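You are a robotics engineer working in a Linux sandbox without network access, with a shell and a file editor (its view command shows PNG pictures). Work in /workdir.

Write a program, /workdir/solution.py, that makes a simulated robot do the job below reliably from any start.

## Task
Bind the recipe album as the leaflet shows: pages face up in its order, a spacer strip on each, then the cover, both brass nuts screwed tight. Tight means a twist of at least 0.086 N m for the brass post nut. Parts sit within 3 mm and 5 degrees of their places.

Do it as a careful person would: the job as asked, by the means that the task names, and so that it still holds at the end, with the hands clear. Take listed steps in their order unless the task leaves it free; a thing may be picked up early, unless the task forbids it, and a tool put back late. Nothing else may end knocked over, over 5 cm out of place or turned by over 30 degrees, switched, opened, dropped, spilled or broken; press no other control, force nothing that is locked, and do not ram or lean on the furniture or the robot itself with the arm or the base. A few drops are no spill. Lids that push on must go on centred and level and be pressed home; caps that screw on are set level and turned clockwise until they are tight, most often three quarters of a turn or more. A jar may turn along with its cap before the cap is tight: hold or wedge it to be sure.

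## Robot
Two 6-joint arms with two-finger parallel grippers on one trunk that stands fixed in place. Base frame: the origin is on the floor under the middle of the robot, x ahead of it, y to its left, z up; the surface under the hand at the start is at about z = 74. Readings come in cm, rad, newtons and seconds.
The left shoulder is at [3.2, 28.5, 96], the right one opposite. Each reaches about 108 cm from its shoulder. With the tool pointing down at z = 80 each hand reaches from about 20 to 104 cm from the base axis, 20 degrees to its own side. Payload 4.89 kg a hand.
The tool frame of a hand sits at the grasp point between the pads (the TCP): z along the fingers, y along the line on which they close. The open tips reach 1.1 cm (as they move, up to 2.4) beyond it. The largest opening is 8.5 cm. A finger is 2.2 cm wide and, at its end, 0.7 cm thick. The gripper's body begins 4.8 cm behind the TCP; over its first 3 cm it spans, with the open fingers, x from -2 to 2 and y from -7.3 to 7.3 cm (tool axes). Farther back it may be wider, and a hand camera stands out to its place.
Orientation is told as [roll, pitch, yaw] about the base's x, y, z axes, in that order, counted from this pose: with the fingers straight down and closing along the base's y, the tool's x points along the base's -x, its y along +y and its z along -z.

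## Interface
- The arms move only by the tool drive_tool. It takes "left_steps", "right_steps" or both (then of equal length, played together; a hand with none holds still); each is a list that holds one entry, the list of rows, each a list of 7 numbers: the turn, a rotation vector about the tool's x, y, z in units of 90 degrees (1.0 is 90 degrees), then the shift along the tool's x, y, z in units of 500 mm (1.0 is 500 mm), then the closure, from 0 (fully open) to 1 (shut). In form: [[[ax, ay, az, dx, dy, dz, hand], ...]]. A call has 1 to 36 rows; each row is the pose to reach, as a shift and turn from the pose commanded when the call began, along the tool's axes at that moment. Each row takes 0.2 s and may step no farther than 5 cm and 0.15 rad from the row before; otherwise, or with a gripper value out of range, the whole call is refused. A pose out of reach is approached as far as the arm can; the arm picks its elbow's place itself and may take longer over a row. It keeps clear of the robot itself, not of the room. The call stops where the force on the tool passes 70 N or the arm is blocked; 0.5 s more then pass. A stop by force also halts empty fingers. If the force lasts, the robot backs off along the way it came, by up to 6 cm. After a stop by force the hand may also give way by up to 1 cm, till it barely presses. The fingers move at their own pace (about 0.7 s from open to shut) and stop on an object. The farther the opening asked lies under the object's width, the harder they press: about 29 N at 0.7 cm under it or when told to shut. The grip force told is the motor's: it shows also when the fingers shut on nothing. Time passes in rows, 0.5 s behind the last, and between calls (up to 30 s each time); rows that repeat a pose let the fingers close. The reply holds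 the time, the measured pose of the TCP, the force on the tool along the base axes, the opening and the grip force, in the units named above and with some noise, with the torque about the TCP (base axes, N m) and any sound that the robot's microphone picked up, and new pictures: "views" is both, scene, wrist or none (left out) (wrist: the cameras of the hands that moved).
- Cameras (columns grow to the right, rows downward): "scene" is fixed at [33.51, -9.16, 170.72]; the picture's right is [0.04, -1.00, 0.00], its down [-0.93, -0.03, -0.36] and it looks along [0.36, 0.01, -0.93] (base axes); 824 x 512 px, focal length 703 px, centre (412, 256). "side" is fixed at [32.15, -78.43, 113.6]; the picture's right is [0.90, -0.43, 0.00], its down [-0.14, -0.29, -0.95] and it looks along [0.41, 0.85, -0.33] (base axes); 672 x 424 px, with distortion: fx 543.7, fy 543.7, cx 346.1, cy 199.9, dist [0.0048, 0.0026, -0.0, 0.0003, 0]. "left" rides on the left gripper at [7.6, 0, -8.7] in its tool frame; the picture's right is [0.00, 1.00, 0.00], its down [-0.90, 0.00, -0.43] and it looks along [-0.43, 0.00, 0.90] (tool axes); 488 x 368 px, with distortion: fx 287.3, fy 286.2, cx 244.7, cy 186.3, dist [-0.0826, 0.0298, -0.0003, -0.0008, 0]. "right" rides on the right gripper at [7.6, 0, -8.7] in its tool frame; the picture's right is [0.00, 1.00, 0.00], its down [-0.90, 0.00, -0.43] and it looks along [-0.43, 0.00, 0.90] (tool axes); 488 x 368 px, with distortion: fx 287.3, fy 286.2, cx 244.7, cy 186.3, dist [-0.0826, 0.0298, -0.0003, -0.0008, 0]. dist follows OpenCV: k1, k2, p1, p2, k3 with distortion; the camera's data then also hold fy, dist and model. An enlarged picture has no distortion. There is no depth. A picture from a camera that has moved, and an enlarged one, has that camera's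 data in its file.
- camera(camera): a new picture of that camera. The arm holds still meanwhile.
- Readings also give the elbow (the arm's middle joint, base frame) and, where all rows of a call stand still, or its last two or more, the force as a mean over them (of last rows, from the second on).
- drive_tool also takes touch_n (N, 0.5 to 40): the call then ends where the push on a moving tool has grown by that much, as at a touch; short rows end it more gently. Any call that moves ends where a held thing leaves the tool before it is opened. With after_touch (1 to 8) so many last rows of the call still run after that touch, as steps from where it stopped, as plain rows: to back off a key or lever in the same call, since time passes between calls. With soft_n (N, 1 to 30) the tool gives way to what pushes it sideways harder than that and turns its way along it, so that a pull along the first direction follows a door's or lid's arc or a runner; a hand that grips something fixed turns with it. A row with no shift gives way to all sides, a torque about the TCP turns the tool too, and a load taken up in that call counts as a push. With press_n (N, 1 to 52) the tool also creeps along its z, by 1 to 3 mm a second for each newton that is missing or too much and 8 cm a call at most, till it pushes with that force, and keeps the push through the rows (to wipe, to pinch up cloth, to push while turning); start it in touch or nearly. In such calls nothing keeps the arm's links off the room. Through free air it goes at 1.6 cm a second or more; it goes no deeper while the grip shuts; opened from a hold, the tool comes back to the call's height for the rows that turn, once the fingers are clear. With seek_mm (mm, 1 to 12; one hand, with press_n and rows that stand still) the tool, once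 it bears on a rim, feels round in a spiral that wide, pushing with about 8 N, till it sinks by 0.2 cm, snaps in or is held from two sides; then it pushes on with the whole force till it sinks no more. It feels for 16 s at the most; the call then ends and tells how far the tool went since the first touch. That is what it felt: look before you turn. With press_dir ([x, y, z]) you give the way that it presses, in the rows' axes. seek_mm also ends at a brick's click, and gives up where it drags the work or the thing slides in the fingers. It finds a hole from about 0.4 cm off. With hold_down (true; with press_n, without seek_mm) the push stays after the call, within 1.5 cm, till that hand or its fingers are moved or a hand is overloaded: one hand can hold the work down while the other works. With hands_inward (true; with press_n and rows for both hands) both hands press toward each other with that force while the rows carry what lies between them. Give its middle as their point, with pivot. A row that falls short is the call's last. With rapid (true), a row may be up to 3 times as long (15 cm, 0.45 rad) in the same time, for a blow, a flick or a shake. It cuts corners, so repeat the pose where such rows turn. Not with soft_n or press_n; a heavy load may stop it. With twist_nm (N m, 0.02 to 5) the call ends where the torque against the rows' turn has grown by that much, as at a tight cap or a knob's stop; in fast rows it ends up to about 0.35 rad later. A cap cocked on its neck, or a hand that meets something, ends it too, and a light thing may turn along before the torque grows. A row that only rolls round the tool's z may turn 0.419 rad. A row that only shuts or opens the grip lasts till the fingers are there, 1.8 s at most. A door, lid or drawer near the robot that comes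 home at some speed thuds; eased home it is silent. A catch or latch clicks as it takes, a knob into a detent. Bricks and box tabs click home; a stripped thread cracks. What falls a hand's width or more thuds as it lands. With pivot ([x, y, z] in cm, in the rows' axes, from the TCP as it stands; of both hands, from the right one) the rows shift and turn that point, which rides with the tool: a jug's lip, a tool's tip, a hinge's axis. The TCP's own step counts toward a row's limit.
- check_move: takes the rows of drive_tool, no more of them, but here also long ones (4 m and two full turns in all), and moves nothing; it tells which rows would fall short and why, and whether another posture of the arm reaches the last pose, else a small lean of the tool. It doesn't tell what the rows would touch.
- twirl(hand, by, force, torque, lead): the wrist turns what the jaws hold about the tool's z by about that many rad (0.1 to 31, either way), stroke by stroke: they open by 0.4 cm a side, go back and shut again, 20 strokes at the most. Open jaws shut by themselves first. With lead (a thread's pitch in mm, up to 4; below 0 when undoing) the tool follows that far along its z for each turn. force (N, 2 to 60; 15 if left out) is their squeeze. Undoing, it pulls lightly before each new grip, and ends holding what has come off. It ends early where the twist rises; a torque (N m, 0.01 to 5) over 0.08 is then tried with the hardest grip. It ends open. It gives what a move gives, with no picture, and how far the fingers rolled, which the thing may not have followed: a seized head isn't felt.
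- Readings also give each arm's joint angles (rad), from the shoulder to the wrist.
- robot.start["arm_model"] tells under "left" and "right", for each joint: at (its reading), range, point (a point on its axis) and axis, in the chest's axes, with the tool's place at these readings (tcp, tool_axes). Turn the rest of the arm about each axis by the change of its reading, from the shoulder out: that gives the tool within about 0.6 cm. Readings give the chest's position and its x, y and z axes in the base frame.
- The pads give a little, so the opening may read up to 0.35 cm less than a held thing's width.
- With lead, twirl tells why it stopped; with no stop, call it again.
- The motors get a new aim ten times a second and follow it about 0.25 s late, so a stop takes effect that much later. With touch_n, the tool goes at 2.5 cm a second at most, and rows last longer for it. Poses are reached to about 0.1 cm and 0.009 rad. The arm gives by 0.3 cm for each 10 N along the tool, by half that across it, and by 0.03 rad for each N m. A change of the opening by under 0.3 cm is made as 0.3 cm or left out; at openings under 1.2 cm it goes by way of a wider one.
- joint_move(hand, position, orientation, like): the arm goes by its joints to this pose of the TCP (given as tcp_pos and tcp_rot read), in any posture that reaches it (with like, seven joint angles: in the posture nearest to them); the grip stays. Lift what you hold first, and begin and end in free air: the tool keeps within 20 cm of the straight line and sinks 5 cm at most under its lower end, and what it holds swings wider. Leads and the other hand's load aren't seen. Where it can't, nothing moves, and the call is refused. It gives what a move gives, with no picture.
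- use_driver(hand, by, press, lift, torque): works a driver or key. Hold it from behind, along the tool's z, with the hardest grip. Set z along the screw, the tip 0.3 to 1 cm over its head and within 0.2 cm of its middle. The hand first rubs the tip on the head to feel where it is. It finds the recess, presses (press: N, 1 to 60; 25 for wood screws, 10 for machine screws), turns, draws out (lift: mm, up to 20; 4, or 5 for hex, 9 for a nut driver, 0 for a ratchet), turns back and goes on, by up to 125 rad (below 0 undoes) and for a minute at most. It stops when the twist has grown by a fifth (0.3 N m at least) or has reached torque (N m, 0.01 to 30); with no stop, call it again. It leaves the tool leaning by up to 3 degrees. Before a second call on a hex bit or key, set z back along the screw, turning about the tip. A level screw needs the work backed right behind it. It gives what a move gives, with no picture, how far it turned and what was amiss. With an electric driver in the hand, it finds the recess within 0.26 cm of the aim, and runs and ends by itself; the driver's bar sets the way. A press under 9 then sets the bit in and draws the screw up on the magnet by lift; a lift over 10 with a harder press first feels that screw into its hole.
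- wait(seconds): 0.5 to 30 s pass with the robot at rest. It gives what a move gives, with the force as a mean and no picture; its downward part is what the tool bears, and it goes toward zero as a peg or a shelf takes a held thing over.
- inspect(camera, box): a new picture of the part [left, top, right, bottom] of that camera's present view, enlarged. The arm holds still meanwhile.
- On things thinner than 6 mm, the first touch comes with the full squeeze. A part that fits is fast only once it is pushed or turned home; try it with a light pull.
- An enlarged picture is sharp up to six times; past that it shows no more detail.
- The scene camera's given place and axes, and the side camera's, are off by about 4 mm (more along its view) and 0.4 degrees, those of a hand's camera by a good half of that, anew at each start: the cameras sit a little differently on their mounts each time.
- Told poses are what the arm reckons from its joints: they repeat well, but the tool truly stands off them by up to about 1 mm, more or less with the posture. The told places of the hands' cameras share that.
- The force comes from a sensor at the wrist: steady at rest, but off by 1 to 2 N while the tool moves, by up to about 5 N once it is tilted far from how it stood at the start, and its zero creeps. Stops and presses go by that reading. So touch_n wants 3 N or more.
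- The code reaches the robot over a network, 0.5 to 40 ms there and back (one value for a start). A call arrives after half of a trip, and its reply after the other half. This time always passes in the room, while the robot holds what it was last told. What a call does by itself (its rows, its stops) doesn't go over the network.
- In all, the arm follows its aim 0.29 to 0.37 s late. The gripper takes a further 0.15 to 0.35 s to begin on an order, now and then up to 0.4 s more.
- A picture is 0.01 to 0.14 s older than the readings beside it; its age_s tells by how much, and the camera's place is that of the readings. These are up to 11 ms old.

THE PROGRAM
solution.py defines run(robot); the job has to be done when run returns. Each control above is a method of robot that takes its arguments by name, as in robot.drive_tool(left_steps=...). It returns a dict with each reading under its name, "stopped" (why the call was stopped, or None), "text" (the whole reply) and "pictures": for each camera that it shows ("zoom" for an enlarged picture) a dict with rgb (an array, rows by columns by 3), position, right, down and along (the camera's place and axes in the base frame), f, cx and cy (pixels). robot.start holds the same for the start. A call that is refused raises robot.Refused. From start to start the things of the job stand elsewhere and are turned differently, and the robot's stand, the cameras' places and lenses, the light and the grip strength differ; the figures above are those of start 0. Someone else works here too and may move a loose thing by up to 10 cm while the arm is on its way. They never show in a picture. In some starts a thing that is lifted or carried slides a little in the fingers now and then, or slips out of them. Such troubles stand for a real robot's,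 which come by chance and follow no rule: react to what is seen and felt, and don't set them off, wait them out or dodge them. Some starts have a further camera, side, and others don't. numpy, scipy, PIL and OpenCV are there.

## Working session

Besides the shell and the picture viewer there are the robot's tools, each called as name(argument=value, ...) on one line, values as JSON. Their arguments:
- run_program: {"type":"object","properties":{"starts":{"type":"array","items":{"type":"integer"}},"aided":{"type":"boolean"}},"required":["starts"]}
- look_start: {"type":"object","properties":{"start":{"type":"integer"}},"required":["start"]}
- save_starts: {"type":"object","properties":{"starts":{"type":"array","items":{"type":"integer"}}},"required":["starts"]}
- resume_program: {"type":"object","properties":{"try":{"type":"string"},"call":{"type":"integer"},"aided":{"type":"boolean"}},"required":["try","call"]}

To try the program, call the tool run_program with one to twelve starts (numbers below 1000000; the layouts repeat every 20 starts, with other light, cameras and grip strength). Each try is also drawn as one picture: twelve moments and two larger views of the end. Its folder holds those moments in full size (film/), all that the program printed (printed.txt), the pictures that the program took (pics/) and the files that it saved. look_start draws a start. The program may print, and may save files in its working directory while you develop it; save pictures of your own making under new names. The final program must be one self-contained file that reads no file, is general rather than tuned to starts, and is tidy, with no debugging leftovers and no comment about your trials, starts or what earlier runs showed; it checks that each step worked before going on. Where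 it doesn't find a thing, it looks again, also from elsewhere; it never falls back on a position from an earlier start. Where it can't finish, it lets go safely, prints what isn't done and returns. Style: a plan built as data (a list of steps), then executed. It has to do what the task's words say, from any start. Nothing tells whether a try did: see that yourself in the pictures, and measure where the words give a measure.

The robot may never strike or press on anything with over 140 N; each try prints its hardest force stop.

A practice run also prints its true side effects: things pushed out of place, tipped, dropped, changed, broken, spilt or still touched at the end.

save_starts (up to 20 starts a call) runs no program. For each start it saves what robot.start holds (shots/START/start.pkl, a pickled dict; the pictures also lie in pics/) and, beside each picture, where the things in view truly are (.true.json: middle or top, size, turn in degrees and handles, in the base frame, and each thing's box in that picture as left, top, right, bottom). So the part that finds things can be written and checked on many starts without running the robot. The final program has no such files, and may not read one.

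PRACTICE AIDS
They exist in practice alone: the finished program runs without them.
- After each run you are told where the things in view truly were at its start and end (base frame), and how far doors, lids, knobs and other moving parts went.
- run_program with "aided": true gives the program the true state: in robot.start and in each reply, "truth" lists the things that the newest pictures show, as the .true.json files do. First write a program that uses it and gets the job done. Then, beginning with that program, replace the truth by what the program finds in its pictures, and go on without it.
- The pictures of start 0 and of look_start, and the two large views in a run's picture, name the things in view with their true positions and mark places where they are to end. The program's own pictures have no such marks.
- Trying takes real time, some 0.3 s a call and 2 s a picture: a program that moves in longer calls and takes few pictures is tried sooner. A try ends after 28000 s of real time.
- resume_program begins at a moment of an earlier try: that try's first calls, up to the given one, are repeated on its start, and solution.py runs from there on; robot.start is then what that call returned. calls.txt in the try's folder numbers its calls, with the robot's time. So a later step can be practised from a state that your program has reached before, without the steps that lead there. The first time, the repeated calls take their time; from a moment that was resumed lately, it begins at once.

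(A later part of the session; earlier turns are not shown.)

run_program(starts=[200,201,202,203,204,205,206,207,208,209])

```text
start 200: the program ran to its end; ended at 856 s after 511 calls; force stops 0; side effects: none; picture: runs/037_start200/film.png
truly, at the start (base frame, cm): red recipe page middle [77.7, 19.0, 76.1], turned -90.0 degrees; spacer strip middle [60.5, -4.0, 76.0], turned -90.0 degrees; yellow recipe page middle [77.7, -27.0, 76.1], turned -90.0 degrees; spacer strip middle [56.0, -4.0, 76.0], turned -90.0 degrees; teal recipe page middle [58.3, 19.0, 76.1], turned -90.0 degrees; spacer strip middle [60.5, -27.0, 76.0], turned -90.0 degrees; pink recipe page middle [68.0, 19.0, 76.1], turned -90.0 degrees; spacer strip middle [56.0, -27.0, 76.0], turned -90.0 degrees; album title cover middle [68.5, -27.0, 76.0], turned -90.0 degrees; brass post nut middle [75.0, -14.4, 75.6], turned 31.0 degrees; brass post nut middle [76.9, -3.2, 75.6], turned 61.0 degrees; album back cover middle [69.0, -4.0, 77.9], turned -90.0 degrees; grey project board middle [68.0, -4.0, 75.5], turned -90.0 degrees
truly, at the end (base frame, cm): red recipe page middle [69.0, -4.0, 76.8], turned -89.0 degrees; spacer strip middle [71.0, -4.0, 76.9], turned -89.0 degrees; yellow recipe page middle [68.9, -4.0, 77.3], turned -89.0 degrees; spacer strip middle [71.0, -4.0, 77.4], turned -89.0 degrees; teal recipe page middle [68.9, -4.0, 77.8], turned -89.0 degrees; spacer strip middle [71.0, -3.9, 77.9], turned -89.0 degrees; pink recipe page middle [69.0, -4.0, 78.3], turned -89.0 degrees; spacer strip middle [71.0, -4.0, 78.4], turned -89.0 degrees; album title cover middle [69.0, -4.0, 78.7], turned -89.0 degrees; brass post nut middle [71.0,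 -9.0, 79.3], turned 111.0 degrees; brass post nut middle [70.9, 1.0, 79.3], turned 134.0 degrees
The album is bound: red, yellow, teal, pink, the cover, both nuts tight.

start 201: the program ran to its end; ended at 820 s after 495 calls; force stops 0; side effects: none; picture: runs/037_start201/film.png
truly, at the start (base frame, cm): red recipe page middle [72.7, 29.0, 76.1], turned -90.0 degrees; spacer strip middle [55.5, 6.0, 76.0], turned -90.0 degrees; yellow recipe page middle [72.7, -17.0, 76.1], turned -90.0 degrees; spacer strip middle [51.0, 6.0, 76.0], turned -90.0 degrees; teal recipe page middle [53.3, 29.0, 76.1], turned -90.0 degrees; spacer strip middle [55.5, -17.0, 76.0], turned -90.0 degrees; pink recipe page middle [63.0, 29.0, 76.1], turned -90.0 degrees; spacer strip middle [51.0, -17.0, 76.0], turned -90.0 degrees; album title cover middle [63.5, -17.0, 76.0], turned -90.0 degrees; brass post nut middle [71.1, -6.7, 75.6], turned -76.0 degrees; brass post nut middle [63.8, -5.1, 75.6], turned 149.0 degrees; album back cover middle [64.0, 6.0, 77.9], turned -90.0 degrees; grey project board middle [63.0, 6.0, 75.5], turned -90.0 degrees; album leaflet middle [90.1, -4.1, 87.3], turned -89.0 degrees
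truly, at the end (base frame, cm): red recipe page middle [64.1, 5.9, 76.8], turned -90.0 degrees; spacer strip middle [66.1, 5.9, 76.9], turned -90.0 degrees; yellow recipe page middle [64.0, 6.0, 77.3], turned -89.0 degrees; spacer strip middle [66.1, 6.0, 77.4], turned -90.0 degrees; teal recipe page middle [64.1, 5.9, 77.8], turned -90.0 degrees; spacer strip middle [66.1, 6.0, 77.9], turned -89.0 degrees; pink recipe page middle [64.1, 6.0, 78.3], turned -90.0 degrees; spacer strip middle [66.1, 6.0, 78.4], turned -90.0 degrees; album title cover middle [64.1, 6.0, 78.6], turned -90.0 degrees; brass post nut middle [66.0, 11.0, 79.3], turned -2.0 degrees; brass post nut middle [66.1, 1.0, 79.3], turned 164.0 degrees
The album is bound: red, yellow, teal, pink, the cover, both nuts tight.

start 202: the program ran to its end; ended at 1108 s after 666 calls; force stops 0; side effects: none; picture: runs/037_start202/film.png
truly, at the start (base frame, cm): red recipe page middle [72.7, 14.0, 76.1], turned -90.0 degrees; spacer strip middle [55.5, -9.0, 76.0], turned -90.0 degrees; yellow recipe page middle [72.7, -32.0, 76.1], turned -90.0 degrees; spacer strip middle [51.0, -9.0, 76.0], turned -90.0 degrees; teal recipe page middle [53.3, 14.0, 76.1], turned -90.0 degrees; spacer strip middle [55.5, -32.0, 76.0], turned -90.0 degrees; pink recipe page middle [63.0, 14.0, 76.1], turned -90.0 degrees; spacer strip middle [51.0, -32.0, 76.0], turned -90.0 degrees; album title cover middle [63.5, -32.0, 76.0], turned -90.0 degrees; brass post nut middle [71.3, 2.0, 75.6], turned -8.0 degrees; brass post nut middle [80.6, 1.7, 74.5], turned -114.0 degrees; album back cover middle [64.0, -9.0, 77.9], turned -90.0 degrees; grey project board middle [63.0, -9.0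, 75.5], turned -90.0 degrees; album leaflet middle [92.0, 4.1, 87.3], turned -88.0 degrees
truly, at the end (base frame, cm): red recipe page middle [64.2, -9.0, 76.8], turned -89.0 degrees; spacer strip middle [66.2, -9.0, 76.9], turned -90.0 degrees; yellow recipe page middle [64.2, -9.0, 77.3], turned -90.0 degrees; spacer strip middle [66.2, -8.9, 77.4], turned -90.0 degrees; teal recipe page middle [64.2, -9.0, 77.8], turned -89.0 degrees; spacer strip middle [66.2, -9.0, 77.9], turned -90.0 degrees; pink recipe page middle [64.1, -9.0, 78.3], turned -90.0 degrees; spacer strip middle [66.2, -9.0, 78.4], turned -90.0 degrees; album title cover middle [64.2, -9.0, 78.7], turned -90.0 degrees; brass post nut middle [66.2, -14.0, 79.3], turned 64.0 degrees; brass post nut middle [66.2, -4.0, 79.3], turned 172.0 degrees
Trying to lay the pink page: the move was stopped in row 7 (left hand): the held thing left the tool.
Trying to lay the pink page: the left hand did not get a proper hold.
Trying to screw a nut onto the left post: the move was stopped in row 3 (right hand): the held thing left the tool.
Trying to screw a nut onto the left post: the nut is not where it was.
The album is bound: red, yellow, teal, pink, the cover, both nuts tight.

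start 203: the program ran to its end; ended at 901 s after 520 calls; force stops 0; side effects: none; picture: runs/037_start203/film.png
truly, at the start (base frame, cm): red recipe page middle [72.7, 24.0, 76.1], turned -90.0 degrees; spacer strip middle [55.5, 1.0, 76.0], turned -90.0 degrees; yellow recipe page middle [72.7, -22.0, 76.1], turned -90.0 degrees; spacer strip middle [51.0, 1.0, 76.0], turned -90.0 degrees; teal recipe page middle [53.3, 24.0, 76.1], turned -90.0 degrees; spacer strip middle [55.5, -22.0, 76.0], turned -90.0 degrees; pink recipe page middle [63.0, 24.0, 76.1], turned -90.0 degrees; spacer strip middle [51.0, -22.0, 76.0], turned -90.0 degrees; album title cover middle [63.5, -22.0, 76.0], turned -90.0 degrees; brass post nut middle [70.0, 10.0, 75.6], turned -175.0 degrees; brass post nut middle [63.4, -12.1, 75.6], turned 66.0 degrees; album back cover middle [64.0, 1.0, 77.9], turned -90.0 degrees; grey project board middle [63.0, 1.0, 75.5], turned -90.0 degrees; album leaflet middle [91.0, 11.1, 87.3], turned -92.0 degrees
truly, at the end (base frame, cm): red recipe page middle [64.1, 0.9, 76.8], turned -90.0 degrees; spacer strip middle [66.0, 0.9, 76.9], turned -90.0 degrees; yellow recipe page middle [64.1, 0.9, 77.3], turned -90.0 degrees; spacer strip middle [66.1, 0.9, 77.4], turned -90.0 degrees; teal recipe page middle [64.1, 0.9, 77.8], turned -90.0 degrees; spacer strip middle [66.1, 0.9, 77.9], turned -90.0 degrees; pink recipe page middle [64.1, 0.9, 78.3], turned -90.0 degrees; spacer strip middle [66.1, 1.0, 78.4], turned -90.0 degrees; album title cover middle [64.1, 0.9, 78.7], turned -90.0 degrees; brass post nut middle [66.0, 5.9, 79.3], turned 79.0 degrees; brass post nut middle [66.1, -4.1, 79.3], turned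 136.0 degrees
The album is bound: red, yellow, teal, pink, the cover, both nuts tight.

start 204: the program ran to its end; ended at 890 s after 542 calls; force stops 0; side effects: none; picture: runs/037_start204/film.png
truly, at the start (base frame, cm): red recipe page middle [72.7, 24.0, 76.1], turned -90.0 degrees; spacer strip middle [55.5, 1.0, 76.0], turned -90.0 degrees; yellow recipe page middle [72.7, -22.0, 76.1], turned -90.0 degrees; spacer strip middle [51.0, 1.0, 76.0], turned -90.0 degrees; teal recipe page middle [53.3, 24.0, 76.1], turned -90.0 degrees; spacer strip middle [55.5, -22.0, 76.0], turned -90.0 degrees; pink recipe page middle [63.0, 24.0, 76.1], turned -90.0 degrees; spacer strip middle [51.0, -22.0, 76.0], turned -90.0 degrees; album title cover middle [63.5, -22.0, 76.0], turned -90.0 degrees; brass post nut middle [63.1, -9.4, 75.6], turned 180.0 degrees; brass post nut middle [79.7, 9.2, 74.8], turned 93.0 degrees; album back cover middle [64.0, 1.0, 77.9], turned -90.0 degrees; grey project board middle [63.0, 1.0, 75.5], turned -90.0 degrees
truly, at the end (base frame, cm): red recipe page middle [64.0, 0.9, 76.8], turned -91.0 degrees; spacer strip middle [66.0, 0.9, 76.9], turned -91.0 degrees; yellow recipe page middle [64.0, 1.0, 77.3], turned -90.0 degrees; spacer strip middle [66.0, 0.9, 77.4], turned -90.0 degrees; teal recipe page middle [64.0, 0.9, 77.8], turned -90.0 degrees; spacer strip middle [66.1, 1.0, 77.9], turned -91.0 degrees; pink recipe page middle [64.1, 1.0, 78.3], turned -90.0 degrees; spacer strip middle [66.0, 1.0, 78.4], turned -90.0 degrees; album title cover middle [64.1, 1.0, 78.6], turned -90.0 degrees; brass post nut middle [66.0, -4.0, 79.3], turned 172.0 degrees; brass post nut middle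 [66.1, 6.0, 79.3], turned -51.0 degrees
The album is bound: red, yellow, teal, pink, the cover, both nuts tight.

start 205: the program ran to its end; ended at 821 s after 493 calls; force stops 0; side effects: none; picture: runs/037_start205/film.png
truly, at the start (base frame, cm): red recipe page middle [72.7, 24.0, 76.1], turned -90.0 degrees; spacer strip middle [55.5, 1.0, 76.0], turned -90.0 degrees; yellow recipe page middle [72.7, -22.0, 76.1], turned -90.0 degrees; spacer strip middle [51.0, 1.0, 76.0], turned -90.0 degrees; teal recipe page middle [53.3, 24.0, 76.1], turned -90.0 degrees; spacer strip middle [55.5, -22.0, 76.0], turned -90.0 degrees; pink recipe page middle [63.0, 24.0, 76.1], turned -90.0 degrees; spacer strip middle [51.0, -22.0, 76.0], turned -90.0 degrees; album title cover middle [63.5, -22.0, 76.0], turned -90.0 degrees; brass post nut middle [75.5, -6.8, 75.6], turned -91.0 degrees; brass post nut middle [79.7, 0.0, 74.5], turned -130.0 degrees; album back cover middle [64.0, 1.0, 77.9], turned -90.0 degrees; grey project board middle [63.0, 1.0, 75.5], turned -90.0 degrees
truly, at the end (base frame, cm): red recipe page middle [64.0, 1.0, 76.8], turned -90.0 degrees; spacer strip middle [66.0, 1.0, 76.9], turned -90.0 degrees; yellow recipe page middle [64.0, 1.0, 77.3], turned -90.0 degrees; spacer strip middle [66.1, 1.0, 77.4], turned -90.0 degrees; teal recipe page middle [64.1, 1.0, 77.8], turned -90.0 degrees; spacer strip middle [66.1, 1.1, 77.9], turned -90.0 degrees; pink recipe page middle [64.0, 1.0, 78.3], turned -90.0 degrees; spacer strip middle [66.1, 1.1, 78.4], turned -90.0 degrees; album title cover middle [64.1, 1.1, 78.6], turned -90.0 degrees; brass post nut middle [66.0, -4.0, 79.3], turned -13.0 degrees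; brass post nut middle [66.1, 6.0, 79.3], turned -54.0 degrees
The album is bound: red, yellow, teal, pink, the cover, both nuts tight.

start 206: the program ran to its end; ended at 901 s after 525 calls; force stops 0; side effects: none; picture: runs/037_start206/film.png
truly, at the start (base frame, cm): red recipe page middle [72.7, 24.0, 76.1], turned -90.0 degrees; spacer strip middle [55.5, 1.0, 76.0], turned -90.0 degrees; yellow recipe page middle [72.7, -22.0, 76.1], turned -90.0 degrees; spacer strip middle [51.0, 1.0, 76.0], turned -90.0 degrees; teal recipe page middle [53.3, 24.0, 76.1], turned -90.0 degrees; spacer strip middle [55.5, -22.0, 76.0], turned -90.0 degrees; pink recipe page middle [63.0, 24.0, 76.1], turned -90.0 degrees; spacer strip middle [51.0, -22.0, 76.0], turned -90.0 degrees; album title cover middle [63.5, -22.0, 76.0], turned -90.0 degrees; brass post nut middle [69.2, 2.7, 75.6], turned 91.0 degrees; brass post nut middle [75.3, -5.6, 75.6], turned 87.0 degrees; album back cover middle [64.0, 1.0, 77.9], turned -90.0 degrees; album leaflet middle [90.6, -0.8, 87.3], turned -87.0 degrees; grey project board middle [63.0, 1.0, 75.5], turned -90.0 degrees
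truly, at the end (base frame, cm): red recipe page middle [64.0, 0.9, 76.8], turned -89.0 degrees; spacer strip middle [66.0, 1.0, 76.9], turned -89.0 degrees; yellow recipe page middle [64.1, 0.9, 77.3], turned -90.0 degrees; spacer strip middle [66.1, 1.0, 77.4], turned -90.0 degrees; teal recipe page middle [64.1, 1.0, 77.8], turned -89.0 degrees; spacer strip middle [66.0, 1.0, 77.9], turned -90.0 degrees; pink recipe page middle [64.1, 1.0, 78.3], turned -89.0 degrees; spacer strip middle [66.1, 1.0, 78.4], turned -89.0 degrees; album title cover middle [64.1, 1.0, 78.7], turned -89.0 degrees; brass post nut middle [66.1, -4.0, 79.3], turned 168.0 degrees; brass post nut middle [66.0, 6.0, 79.3], turned 158.0 degrees
The album is bound: red, yellow, teal, pink, the cover, both nuts tight.

start 207: the program ran to its end; ended at 1089 s after 668 calls; force stops 0; side effects: none; picture: runs/037_start207/film.png
truly, at the start (base frame, cm): red recipe page middle [72.7, 24.0, 76.1], turned -90.0 degrees; spacer strip middle [55.5, 1.0, 76.0], turned -90.0 degrees; yellow recipe page middle [72.7, -22.0, 76.1], turned -90.0 degrees; spacer strip middle [51.0, 1.0, 76.0], turned -90.0 degrees; teal recipe page middle [53.3, 24.0, 76.1], turned -90.0 degrees; spacer strip middle [55.5, -22.0, 76.0], turned -90.0 degrees; pink recipe page middle [63.0, 24.0, 76.1], turned -90.0 degrees; spacer strip middle [51.0, -22.0, 76.0], turned -90.0 degrees; album title cover middle [63.5, -22.0, 76.0], turned -90.0 degrees; brass post nut middle [60.5, 14.2, 75.6], turned -87.0 degrees; brass post nut middle [75.5, 3.3, 75.6], turned -14.0 degrees; album back cover middle [64.0, 1.0, 77.9], turned -90.0 degrees; grey project board middle [63.0, 1.0, 75.5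], turned -90.0 degrees; album leaflet middle [91.6, -9.5, 87.3], turned -90.0 degrees
truly, at the end (base frame, cm): red recipe page middle [64.0, 0.9, 76.8], turned -91.0 degrees; spacer strip middle [66.0, 0.9, 76.9], turned -91.0 degrees; yellow recipe page middle [64.0, 1.0, 77.3], turned -91.0 degrees; spacer strip middle [66.0, 0.9, 77.4], turned -91.0 degrees; teal recipe page middle [64.0, 0.9, 77.8], turned -91.0 degrees; spacer strip middle [66.0, 1.0, 77.9], turned -91.0 degrees; pink recipe page middle [64.1, 1.0, 78.3], turned -91.0 degrees; spacer strip middle [66.0, 1.0, 78.4], turned -91.0 degrees; album title cover middle [64.0, 1.0, 78.6], turned -91.0 degrees; brass post nut middle [65.9, -4.1, 79.3], turned 175.0 degrees; brass post nut middle [66.1, 5.9, 79.3], turned -119.0 degrees
Trying to lay the red page: the move was stopped in row 7 (left hand): the held thing left the tool.
Trying to lay the yellow page: the move was stopped in row 7 (right hand): the held thing left the tool.
Trying to lay the yellow page: the right hand did not get a proper hold.
Trying to screw a nut onto the left post: the nut is not where it was.
The album is bound: red, yellow, teal, pink, the cover, both nuts tight.

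start 208: the program ran to its end; ended at 1064 s after 637 calls; force stops 0; side effects: none; picture: runs/037_start208/film.png
truly, at the start (base frame, cm): red recipe page middle [72.7, 34.0, 76.1], turned -90.0 degrees; spacer strip middle [55.5, 11.0, 76.0], turned -90.0 degrees; yellow recipe page middle [72.7, -12.0, 76.1], turned -90.0 degrees; spacer strip middle [51.0, 11.0, 76.0], turned -90.0 degrees; teal recipe page middle [53.3, 34.0, 76.1], turned -90.0 degrees; spacer strip middle [55.5, -12.0, 76.0], turned -90.0 degrees; pink recipe page middle [63.0, 34.0, 76.1], turned -90.0 degrees; spacer strip middle [51.0, -12.0, 76.0], turned -90.0 degrees; album title cover middle [63.5, -12.0, 76.0], turned -90.0 degrees; brass post nut middle [69.6, 22.7, 75.6], turned 94.0 degrees; brass post nut middle [81.1, 8.8, 74.5], turned 128.0 degrees; album back cover middle [64.0, 11.0, 77.9], turned -90.0 degrees; grey project board middle [63.0, 11.0, 75.5], turned -90.0 degrees
truly, at the end (base frame, cm): red recipe page middle [64.0, 11.0, 76.8], turned -90.0 degrees; spacer strip middle [66.1, 11.0, 76.9], turned -90.0 degrees; yellow recipe page middle [64.1, 11.0, 77.3], turned -90.0 degrees; spacer strip middle [66.1, 11.0, 77.4], turned -90.0 degrees; teal recipe page middle [64.0, 11.0, 77.8], turned -90.0 degrees; spacer strip middle [66.0, 11.0, 77.9], turned -90.0 degrees; pink recipe page middle [64.1, 11.0, 78.3], turned -90.0 degrees; spacer strip middle [66.1, 11.0, 78.4], turned -90.0 degrees; album title cover middle [64.1, 11.0, 78.7], turned -90.0 degrees; brass post nut middle [66.0, 6.0, 79.3], turned -9.0 degrees; brass post nut middle [66.0, 16.0, 79.3], turned 82.0 degrees; stamped yellow t-shirt middle [48.1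, -83.0, 74.2], its own corners (two of the hem, then the upper outer ends) [[25.0, -66.3, 74.2], [25.0, -99.6, 74.2], [59.6, -108.2, 74.3], [59.6, -57.8, 74.3]], the middle of its top edge [68.4, -83.0, 74.2], 100% lying open
Trying to screw a nut onto the left post: the nut is not where it was.
The album is bound: red, yellow, teal, pink, the cover, both nuts tight.

start 209: the program ran to its end; ended at 912 s after 536 calls; force stops 0; side effects: none; picture: runs/037_start209/film.png
truly, at the start (base frame, cm): red recipe page middle [72.7, 24.0, 76.1], turned -90.0 degrees; spacer strip middle [55.5, 1.0, 76.0], turned -90.0 degrees; yellow recipe page middle [72.7, -22.0, 76.1], turned -90.0 degrees; spacer strip middle [51.0, 1.0, 76.0], turned -90.0 degrees; teal recipe page middle [53.3, 24.0, 76.1], turned -90.0 degrees; spacer strip middle [55.5, -22.0, 76.0], turned -90.0 degrees; pink recipe page middle [63.0, 24.0, 76.1], turned -90.0 degrees; spacer strip middle [51.0, -22.0, 76.0], turned -90.0 degrees; album title cover middle [63.5, -22.0, 76.0], turned -90.0 degrees; brass post nut middle [76.6, 11.5, 75.6], turned 89.0 degrees; brass post nut middle [62.4, 11.8, 75.6], turned 13.0 degrees; album back cover middle [64.0, 1.0, 77.9], turned -90.0 degrees; grey project board middle [63.0, 1.0, 75.5], turned -90.0 degrees; album leaflet middle [91.3, 2.0, 87.3], turned -90.0 degrees
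truly, at the end (base frame, cm): red recipe page middle [64.1, 0.9, 76.8], turned -90.0 degrees; spacer strip middle [66.1, 0.9, 76.9], turned -90.0 degrees; yellow recipe page middle [64.0, 0.9, 77.3], turned -90.0 degrees; spacer strip middle [66.1, 0.9, 77.4], turned -90.0 degrees; teal recipe page middle [64.1, 0.9, 77.8], turned -90.0 degrees; spacer strip middle [66.0, 1.0, 77.9], turned -90.0 degrees; pink recipe page middle [64.0, 0.9, 78.3], turned -90.0 degrees; spacer strip middle [66.1, 1.0, 78.4], turned -90.0 degrees; album title cover middle [64.1, 1.0, 78.7], turned -90.0 degrees; brass post nut middle [66.0, 5.9, 79.3], turned -26.0 degrees; brass post nut middle [66.1, -4.1, 79.3], turned -160.0 degrees
The album is bound: red, yellow, teal, pink, the cover, both nuts tight.
```

```bash
cd /workdir; md5sum solution.py; ls runs/037_start200 runs/037_start200/film; for d in runs/037_*; do echo $d; grep -i twirl $d/calls.txt | cut -c1-260; done
```

```text
c47fb0301a63bc85bf01fdc5fb6c4965  solution.py
runs/037_start200:
calls.txt
film
film.png
pics
printed.txt
solution.py

runs/037_start200/film:
00_0s.png
01_38s.png
02_83s.png
03_129s.png
04_193s.png
05_259s.png
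06_373s.png
07_481s.png
08_535s.png
09_651s.png
10_758s.png
11_856s.png
runs/037_start200
438 708.1 s twirl
504 843.5 s twirl
runs/037_start201
425 672.5 s twirl
488 807.6 s twirl
runs/037_start202
489 799.5 s twirl
659 1096.0 s twirl
runs/037_start203
444 740.2 s twirl
513 885.4 s twirl
runs/037_start204
421 659.5 s twirl
535 875.7 s twirl
runs/037_start205
422 676.6 s twirl
486 808.8 s twirl
runs/037_start206
454 751.9 s twirl
518 888.4 s twirl
runs/037_start207
575 913.6 s twirl
661 1074.7 s twirl
runs/037_start208
431 699.3 s twirl
630 1049.2 s twirl
runs/037_start209
461 755.2 s twirl
529 896.9 s twirl
```

View /workdir/runs/037_start202/film.png

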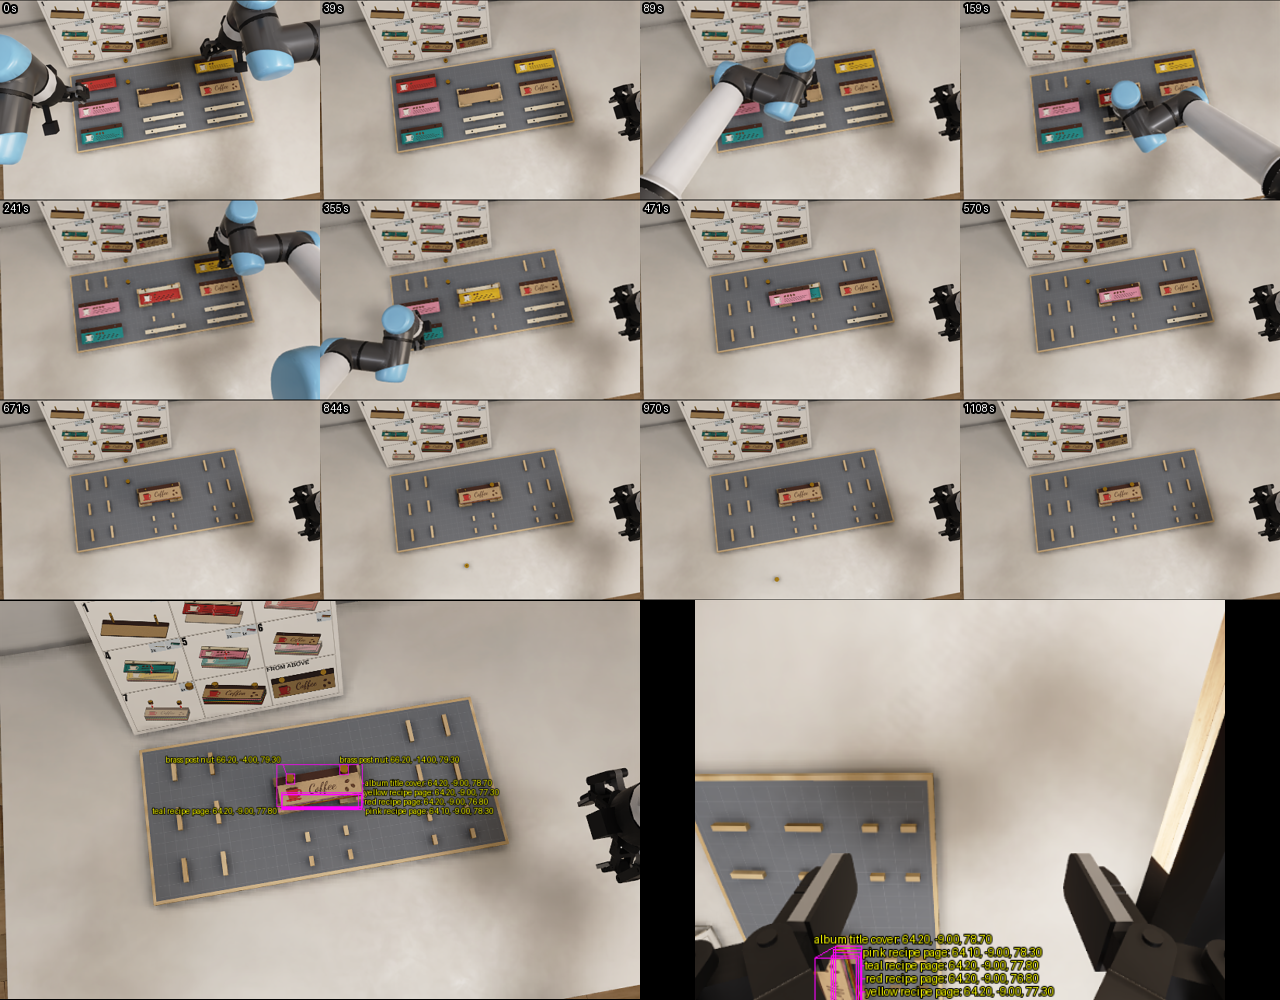

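run_program(starts=[210,211,212,213,214,215,216,217,218,219])

```text
start 210: the program ran to its end; ended at 863 s after 502 calls; force stops 0; side effects: none; picture: runs/038_start210/film.png
truly, at the start (base frame, cm): red recipe page middle [77.7, 24.0, 76.1], turned -90.0 degrees; spacer strip middle [60.5, 1.0, 76.0], turned -90.0 degrees; yellow recipe page middle [77.7, -22.0, 76.1], turned -90.0 degrees; spacer strip middle [56.0, 1.0, 76.0], turned -90.0 degrees; teal recipe page middle [58.3, 24.0, 76.1], turned -90.0 degrees; spacer strip middle [60.5, -22.0, 76.0], turned -90.0 degrees; pink recipe page middle [68.0, 24.0, 76.1], turned -90.0 degrees; spacer strip middle [56.0, -22.0, 76.0], turned -90.0 degrees; album title cover middle [68.5, -22.0, 76.0], turned -90.0 degrees; brass post nut middle [77.4, -11.8, 75.6], turned 167.0 degrees; brass post nut middle [78.6, 10.7, 75.6], turned -44.0 degrees; album back cover middle [69.0, 1.0, 77.9], turned -90.0 degrees; grey project board middle [68.0, 1.0, 75.5], turned -90.0 degrees; album leaflet middle [95.4, 2.8, 87.3], turned -89.0 degrees
truly, at the end (base frame, cm): red recipe page middle [69.0, 1.0, 76.8], turned -90.0 degrees; spacer strip middle [71.1, 1.0, 76.9], turned -90.0 degrees; yellow recipe page middle [69.1, 1.0, 77.3], turned -90.0 degrees; spacer strip middle [71.0, 0.9, 77.4], turned -90.0 degrees; teal recipe page middle [69.0, 1.0, 77.8], turned -90.0 degrees; spacer strip middle [71.0, 1.0, 77.9], turned -89.0 degrees; pink recipe page middle [69.0, 1.0, 78.3], turned -90.0 degrees; spacer strip middle [71.0, 1.0, 78.4], turned -90.0 degrees; album title cover middle [69.1, 1.0, 78.6], turned -90.0 degrees; brass post nut middle [71.1, -4.1, 79.3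], turned -108.0 degrees; brass post nut middle [71.0, 5.9, 79.3], turned -153.0 degrees
The album is bound: red, yellow, teal, pink, the cover, both nuts tight.

start 211: the program ran to its end; ended at 944 s after 566 calls; force stops 0; side effects: none; picture: runs/038_start211/film.png
truly, at the start (base frame, cm): red recipe page middle [72.7, 24.0, 76.1], turned -90.0 degrees; spacer strip middle [55.5, 1.0, 76.0], turned -90.0 degrees; yellow recipe page middle [72.7, -22.0, 76.1], turned -90.0 degrees; spacer strip middle [51.0, 1.0, 76.0], turned -90.0 degrees; teal recipe page middle [53.3, 24.0, 76.1], turned -90.0 degrees; spacer strip middle [55.5, -22.0, 76.0], turned -90.0 degrees; pink recipe page middle [63.0, 24.0, 76.1], turned -90.0 degrees; spacer strip middle [51.0, -22.0, 76.0], turned -90.0 degrees; album title cover middle [63.5, -22.0, 76.0], turned -90.0 degrees; brass post nut middle [79.2, 17.6, 74.5], turned -30.0 degrees; brass post nut middle [65.1, -9.6, 75.6], turned -135.0 degrees; album back cover middle [64.0, 1.0, 77.9], turned -90.0 degrees; grey project board middle [63.0, 1.0, 75.5], turned -90.0 degrees; album leaflet middle [92.0, 1.0, 87.3], turned -90.0 degrees
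truly, at the end (base frame, cm): red recipe page middle [64.1, 0.9, 76.8], turned -90.0 degrees; spacer strip middle [66.0, 0.9, 76.9], turned -90.0 degrees; yellow recipe page middle [64.0, 0.9, 77.3], turned -90.0 degrees; spacer strip middle [66.0, 0.9, 77.4], turned -90.0 degrees; teal recipe page middle [64.0, 0.9, 77.8], turned -90.0 degrees; spacer strip middle [66.0, 1.0, 77.9], turned -90.0 degrees; pink recipe page middle [64.0, 1.0, 78.3], turned -90.0 degrees; spacer strip middle [66.0, 1.0, 78.4], turned -90.0 degrees; album title cover middle [64.1, 1.0, 78.6], turned -90.0 degrees; brass post nut middle [66.0, 5.9, 79.3], turned -135.0 degrees; brass post nut middle [66.1, -4.1, 79.3], turned -146.0 degrees
The album is bound: red, yellow, teal, pink, the cover, both nuts tight.

start 212: the program ran to its end; ended at 862 s after 502 calls; force stops 0; side effects: none; picture: runs/038_start212/film.png
truly, at the start (base frame, cm): red recipe page middle [82.7, 24.0, 76.1], turned -90.0 degrees; spacer strip middle [65.5, 1.0, 76.0], turned -90.0 degrees; yellow recipe page middle [82.7, -22.0, 76.1], turned -90.0 degrees; spacer strip middle [61.0, 1.0, 76.0], turned -90.0 degrees; teal recipe page middle [63.3, 24.0, 76.1], turned -90.0 degrees; spacer strip middle [65.5, -22.0, 76.0], turned -90.0 degrees; pink recipe page middle [73.0, 24.0, 76.1], turned -90.0 degrees; spacer strip middle [61.0, -22.0, 76.0], turned -90.0 degrees; album title cover middle [73.5, -22.0, 76.0], turned -90.0 degrees; brass post nut middle [87.3, -11.0, 75.6], turned -58.0 degrees; brass post nut middle [81.6, -7.8, 75.6], turned 78.0 degrees; album back cover middle [74.0, 1.0, 77.9], turned -90.0 degrees; grey project board middle [73.0, 1.0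, 75.5], turned -90.0 degrees
truly, at the end (base frame, cm): red recipe page middle [74.0, 1.0, 76.8], turned -89.0 degrees; spacer strip middle [76.0, 1.0, 76.9], turned -89.0 degrees; yellow recipe page middle [74.0, 1.0, 77.3], turned -89.0 degrees; spacer strip middle [76.1, 1.1, 77.4], turned -89.0 degrees; teal recipe page middle [74.0, 1.0, 77.8], turned -89.0 degrees; spacer strip middle [76.0, 1.1, 77.9], turned -89.0 degrees; pink recipe page middle [74.0, 1.0, 78.3], turned -89.0 degrees; spacer strip middle [76.1, 1.1, 78.4], turned -89.0 degrees; album title cover middle [74.0, 1.0, 78.6], turned -89.0 degrees; brass post nut middle [76.0, 6.1, 79.3], turned 14.0 degrees; brass post nut middle [76.1, -3.9, 79.3], turned 155.0 degrees
The album is bound: red, yellow, teal, pink, the cover, both nuts tight.

start 213: the program ran to its end; ended at 866 s after 521 calls; force stops 0; side effects: none; picture: runs/038_start213/film.png
truly, at the start (base frame, cm): red recipe page middle [72.7, 24.0, 76.1], turned -90.0 degrees; spacer strip middle [55.5, 1.0, 76.0], turned -90.0 degrees; yellow recipe page middle [72.7, -22.0, 76.1], turned -90.0 degrees; spacer strip middle [51.0, 1.0, 76.0], turned -90.0 degrees; teal recipe page middle [53.3, 24.0, 76.1], turned -90.0 degrees; spacer strip middle [55.5, -22.0, 76.0], turned -90.0 degrees; pink recipe page middle [63.0, 24.0, 76.1], turned -90.0 degrees; spacer strip middle [51.0, -22.0, 76.0], turned -90.0 degrees; album title cover middle [63.5, -22.0, 76.0], turned -90.0 degrees; brass post nut middle [60.7, 11.3, 75.6], turned -39.0 degrees; brass post nut middle [74.7, -10.3, 75.6], turned 38.0 degrees; album leaflet middle [91.7, 5.6, 87.3], turned -89.0 degrees; album back cover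 middle [64.0, 1.0, 77.9], turned -90.0 degrees; grey project board middle [63.0, 1.0, 75.5], turned -90.0 degrees
truly, at the end (base frame, cm): red recipe page middle [64.0, 0.9, 76.8], turned -90.0 degrees; spacer strip middle [66.0, 0.9, 76.9], turned -90.0 degrees; yellow recipe page middle [64.0, 0.9, 77.3], turned -89.0 degrees; spacer strip middle [66.0, 0.9, 77.4], turned -90.0 degrees; teal recipe page middle [64.1, 0.9, 77.8], turned -89.0 degrees; spacer strip middle [66.1, 0.9, 77.9], turned -90.0 degrees; pink recipe page middle [64.1, 0.9, 78.3], turned -90.0 degrees; spacer strip middle [66.0, 0.9, 78.4], turned -90.0 degrees; album title cover middle [64.1, 0.9, 78.7], turned -90.0 degrees; brass post nut middle [66.1, -4.1, 79.3], turned -76.0 degrees; brass post nut middle [66.0, 5.9, 79.3], turned 108.0 degrees
The album is bound: red, yellow, teal, pink, the cover, both nuts tight.

start 214: the program ran to its end; ended at 872 s after 534 calls; force stops 0; side effects: none; picture: runs/038_start214/film.png
truly, at the start (base frame, cm): red recipe page middle [77.7, 24.0, 76.1], turned -90.0 degrees; spacer strip middle [60.5, 1.0, 76.0], turned -90.0 degrees; yellow recipe page middle [77.7, -22.0, 76.1], turned -90.0 degrees; spacer strip middle [56.0, 1.0, 76.0], turned -90.0 degrees; teal recipe page middle [58.3, 24.0, 76.1], turned -90.0 degrees; spacer strip middle [60.5, -22.0, 76.0], turned -90.0 degrees; pink recipe page middle [68.0, 24.0, 76.1], turned -90.0 degrees; spacer strip middle [56.0, -22.0, 76.0], turned -90.0 degrees; album title cover middle [68.5, -22.0, 76.0], turned -90.0 degrees; brass post nut middle [71.9, 12.0, 75.6], turned 50.0 degrees; brass post nut middle [75.4, -0.8, 75.6], turned -80.0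 degrees; album back cover middle [69.0, 1.0, 77.9], turned -90.0 degrees; grey project board middle [68.0, 1.0, 75.5], turned -90.0 degrees
truly, at the end (base frame, cm): red recipe page middle [69.1, 0.9, 76.8], turned -90.0 degrees; spacer strip middle [71.0, 0.9, 76.9], turned -90.0 degrees; yellow recipe page middle [69.0, 0.9, 77.3], turned -90.0 degrees; spacer strip middle [71.1, 0.9, 77.4], turned -90.0 degrees; teal recipe page middle [69.0, 0.9, 77.8], turned -90.0 degrees; spacer strip middle [71.1, 1.0, 77.9], turned -90.0 degrees; pink recipe page middle [69.0, 0.9, 78.3], turned -90.0 degrees; spacer strip middle [71.1, 1.0, 78.4], turned -90.0 degrees; album title cover middle [69.0, 0.9, 78.7], turned -90.0 degrees; brass post nut middle [71.1, -4.1, 79.3], turned -111.0 degrees; brass post nut middle [71.0, 5.9, 79.3], turned -1.0 degrees
Trying to lay the yellow page: the move was stopped in row 7 (right hand): the held thing left the tool.
The album is bound: red, yellow, teal, pink, the cover, both nuts tight.

start 215: the program ran to its end; ended at 1140 s after 698 calls; force stops 0; side effects: none; picture: runs/038_start215/film.png
truly, at the start (base frame, cm): red recipe page middle [72.7, 24.0, 76.1], turned -90.0 degrees; spacer strip middle [55.5, 1.0, 76.0], turned -90.0 degrees; yellow recipe page middle [72.7, -22.0, 76.1], turned -90.0 degrees; spacer strip middle [51.0, 1.0, 76.0], turned -90.0 degrees; teal recipe page middle [53.3, 24.0, 76.1], turned -90.0 degrees; spacer strip middle [55.5, -22.0, 76.0], turned -90.0 degrees; pink recipe page middle [63.0, 24.0, 76.1], turned -90.0 degrees; spacer strip middle [51.0, -22.0, 76.0], turned -90.0 degrees; album title cover middle [63.5, -22.0, 76.0], turned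 -90.0 degrees; brass post nut middle [79.6, 13.5, 74.8], turned -99.0 degrees; brass post nut middle [69.6, 2.8, 75.6], turned -6.0 degrees; album leaflet middle [91.9, -7.8, 87.3], turned -92.0 degrees; album back cover middle [64.0, 1.0, 77.9], turned -90.0 degrees; grey project board middle [63.0, 1.0, 75.5], turned -90.0 degrees
truly, at the end (base frame, cm): red recipe page middle [44.5, -1.1, 75.3], turned 9.0 degrees; spacer strip middle [44.2, 0.9, 75.3], turned 9.0 degrees; yellow recipe page middle [44.4, -1.1, 75.8], turned 9.0 degrees; spacer strip middle [44.1, 1.0, 75.8], turned 9.0 degrees; teal recipe page middle [44.4, -1.0, 76.3], turned 9.0 degrees; spacer strip middle [44.1, 0.9, 76.3], turned 9.0 degrees; pink recipe page middle [44.3, -1.0, 76.8], turned 9.0 degrees; spacer strip middle [44.0, 0.9, 76.8], turned 9.0 degrees; album title cover middle [44.2, -1.0, 77.1], turned 9.0 degrees; brass post nut middle [39.0, 0.1, 77.7], turned -106.0 degrees; brass post nut middle [48.8, 1.7, 78.2], turned -11.0 degrees
Trying to lay the pink page: the move was stopped in row 6 (left hand): the held thing left the tool.
Trying to lay the cover: the move was stopped in row 7 (right hand): the held thing left the tool.
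Trying to lay the cover: the move was stopped in row 5 (right hand): the held thing left the tool.
Trying to screw a nut onto the left post: the nut did not go onto the post.
Trying to screw a nut onto the left post: the fingers did not meet the album.
Trying to screw a nut onto the left post: the fingers did not meet the album.
Trying to screw a nut onto the left post: the fingers did not meet the album.
Trying to screw a nut onto the left post: the fingers did not meet the album.
Trying to screw a nut onto the left post: the fingers did not meet the album.
Trying to screw a nut onto the left post: the fingers did not meet the album.
Trying to screw a nut onto the left post: the fingers did not meet the album.
Trying to screw a nut onto the left post: the fingers did not meet the album.
Trying to screw a nut onto the left post: the fingers did not meet the album.
Not done: screw a nut onto the left post; tighten the left nut; check the left nut; check the album with the hands clear.

start 216: the program ran to its end; ended at 939 s after 577 calls; force stops 0; side effects: none; picture: runs/038_start216/film.png
truly, at the start (base frame, cm): red recipe page middle [82.7, 29.0, 76.1], turned -90.0 degrees; spacer strip middle [65.5, 6.0, 76.0], turned -90.0 degrees; yellow recipe page middle [82.7, -17.0, 76.1], turned -90.0 degrees; spacer strip middle [61.0, 6.0, 76.0], turned -90.0 degrees; teal recipe page middle [63.3, 29.0, 76.1], turned -90.0 degrees; spacer strip middle [65.5, -17.0, 76.0], turned -90.0 degrees; pink recipe page middle [73.0, 29.0, 76.1], turned -90.0 degrees; spacer strip middle [61.0, -17.0, 76.0], turned -90.0 degrees; album title cover middle [73.5, -17.0, 76.0], turned -90.0 degrees; brass post nut middle [81.3, 7.6, 75.6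], turned 89.0 degrees; brass post nut middle [89.5, -1.1, 74.5], turned 46.0 degrees; album back cover middle [74.0, 6.0, 77.9], turned -90.0 degrees; grey project board middle [73.0, 6.0, 75.5], turned -90.0 degrees
truly, at the end (base frame, cm): red recipe page middle [74.0, 6.0, 76.8], turned -89.0 degrees; spacer strip middle [76.0, 6.0, 76.9], turned -89.0 degrees; yellow recipe page middle [74.0, 6.0, 77.3], turned -89.0 degrees; spacer strip middle [76.0, 6.0, 77.4], turned -89.0 degrees; teal recipe page middle [73.9, 6.0, 77.8], turned -89.0 degrees; spacer strip middle [75.9, 6.0, 77.9], turned -89.0 degrees; pink recipe page middle [74.0, 6.0, 78.3], turned -90.0 degrees; spacer strip middle [76.0, 6.1, 78.4], turned -89.0 degrees; album title cover middle [74.0, 6.0, 78.7], turned -89.0 degrees; brass post nut middle [76.0, 1.0, 79.3], turned -12.0 degrees; brass post nut middle [75.9, 11.0, 79.3], turned -59.0 degrees
Trying to lay the teal page: the move was stopped in row 6 (left hand): the held thing left the tool.
The album is bound: red, yellow, teal, pink, the cover, both nuts tight.

start 217: the program ran to its end; ended at 896 s after 533 calls; force stops 0; side effects: none; picture: runs/038_start217/film.png
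truly, at the start (base frame, cm): red recipe page middle [77.7, 29.0, 76.1], turned -90.0 degrees; spacer strip middle [60.5, 6.0, 76.0], turned -90.0 degrees; yellow recipe page middle [77.7, -17.0, 76.1], turned -90.0 degrees; spacer strip middle [56.0, 6.0, 76.0], turned -90.0 degrees; teal recipe page middle [58.3, 29.0, 76.1], turned -90.0 degrees; spacer strip middle [60.5, -17.0, 76.0], turned -90.0 degrees; pink recipe page middle [68.0, 29.0, 76.1], turned -90.0 degrees; spacer strip middle [56.0, -17.0, 76.0], turned -90.0 degrees; album title cover middle [68.5, -17.0, 76.0], turned -90.0 degrees; brass post nut middle [84.5, -3.2, 74.5], turned -48.0 degrees; brass post nut middle [80.4, -7.1, 75.6], turned -37.0 degrees; album back cover middle [69.0, 6.0, 77.9], turned -90.0 degrees; grey project board middle [68.0, 6.0, 75.5], turned -90.0 degrees
truly, at the end (base frame, cm): red recipe page middle [69.0, 6.0, 76.8], turned -90.0 degrees; spacer strip middle [71.1, 6.0, 76.9], turned -90.0 degrees; yellow recipe page middle [69.0, 6.0, 77.3], turned -90.0 degrees; spacer strip middle [71.0, 5.9, 77.4], turned -90.0 degrees; teal recipe page middle [69.0, 5.9, 77.8], turned -90.0 degrees; spacer strip middle [71.1, 6.0, 77.9], turned -90.0 degrees; pink recipe page middle [69.0, 6.0, 78.3], turned -90.0 degrees; spacer strip middle [71.1, 6.0, 78.4], turned -90.0 degrees; album title cover middle [69.0, 6.0, 78.7], turned -90.0 degrees; brass post nut middle [71.0, 11.0, 79.3], turned 29.0 degrees; brass post nut middle [71.0, 1.0, 79.3], turned 40.0 degrees
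The album is bound: red, yellow, teal, pink, the cover, both nuts tight.

start 218: the program ran to its end; ended at 941 s after 577 calls; force stops 0; side effects: none; picture: runs/038_start218/film.png
truly, at the start (base frame, cm): red recipe page middle [82.7, 19.0, 76.1], turned -90.0 degrees; spacer strip middle [65.5, -4.0, 76.0], turned -90.0 degrees; yellow recipe page middle [82.7, -27.0, 76.1], turned -90.0 degrees; spacer strip middle [61.0, -4.0, 76.0], turned -90.0 degrees; teal recipe page middle [63.3, 19.0, 76.1], turned -90.0 degrees; spacer strip middle [65.5, -27.0, 76.0], turned -90.0 degrees; pink recipe page middle [73.0, 19.0, 76.1], turned -90.0 degrees; spacer strip middle [61.0, -27.0, 76.0], turned -90.0 degrees; album title cover middle [73.5, -27.0, 76.0], turned -90.0 degrees; brass post nut middle [90.9, 12.9, 74.8], turned -10.0 degrees; brass post nut middle [87.8, -9.9, 75.6], turned -172.0 degrees; album back cover middle [74.0, -4.0, 77.9], turned -90.0 degrees; grey project board middle [73.0, -4.0, 75.5], turned -90.0 degrees
truly, at the end (base frame, cm): red recipe page middle [74.0, -4.1, 76.8], turned -90.0 degrees; spacer strip middle [76.0, -4.0, 76.9], turned -90.0 degrees; yellow recipe page middle [74.0, -4.0, 77.3], turned -89.0 degrees; spacer strip middle [76.1, -4.0, 77.4], turned -89.0 degrees; teal recipe page middle [74.1, -4.1, 77.8], turned -90.0 degrees; spacer strip middle [76.1, -4.0, 77.9], turned -90.0 degrees; pink recipe page middle [74.0, -4.1, 78.3], turned -89.0 degrees; spacer strip middle [76.1, -4.0, 78.4], turned -89.0 degrees; album title cover middle [74.1, -4.0, 78.6], turned -90.0 degrees; brass post nut middle [76.0, 1.0, 79.3], turned -106.0 degrees; brass post nut middle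 [76.1, -9.0, 79.3], turned -92.0 degrees
Trying to screw a nut onto the left post: the nut is not where it was.
The album is bound: red, yellow, teal, pink, the cover, both nuts tight.

start 219: the program ran to its end; ended at 965 s after 586 calls; force stops 0; side effects: none; picture: runs/038_start219/film.png
truly, at the start (base frame, cm): red recipe page middle [82.7, 34.0, 76.1], turned -90.0 degrees; spacer strip middle [65.5, 11.0, 76.0], turned -90.0 degrees; yellow recipe page middle [82.7, -12.0, 76.1], turned -90.0 degrees; spacer strip middle [61.0, 11.0, 76.0], turned -90.0 degrees; teal recipe page middle [63.3, 34.0, 76.1], turned -90.0 degrees; spacer strip middle [65.5, -12.0, 76.0], turned -90.0 degrees; pink recipe page middle [73.0, 34.0, 76.1], turned -90.0 degrees; spacer strip middle [61.0, -12.0, 76.0], turned -90.0 degrees; album title cover middle [73.5, -12.0, 76.0], turned -90.0 degrees; brass post nut middle [91.8, 30.1, 74.8], turned 48.0 degrees; brass post nut middle [81.5, 1.9, 75.6], turned 150.0 degrees; album back cover middle [74.0, 11.0, 77.9], turned -90.0 degrees; grey project board middle [73.0, 11.0, 75.5], turned -90.0 degrees
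truly, at the end (base frame, cm): red recipe page middle [74.0, 11.0, 76.8], turned -90.0 degrees; spacer strip middle [76.1, 11.0, 76.9], turned -90.0 degrees; yellow recipe page middle [74.1, 11.1, 77.3], turned -90.0 degrees; spacer strip middle [76.1, 11.1, 77.4], turned -90.0 degrees; teal recipe page middle [74.0, 11.1, 77.8], turned -90.0 degrees; spacer strip middle [76.1, 11.1, 77.9], turned -90.0 degrees; pink recipe page middle [74.1, 11.1, 78.3], turned -90.0 degrees; spacer strip middle [76.1, 11.1, 78.4], turned -90.0 degrees; album title cover middle [74.1, 11.1, 78.6], turned -90.0 degrees; brass post nut middle [76.1, 16.0, 79.3], turned 5.0 degrees; brass post nut middle [76.1, 6.0, 79.3], turned 51.0 degrees
Trying to screw a nut onto the left post: the fingers met something on the way to the nut.
The album is bound: red, yellow, teal, pink, the cover, both nuts tight.
```

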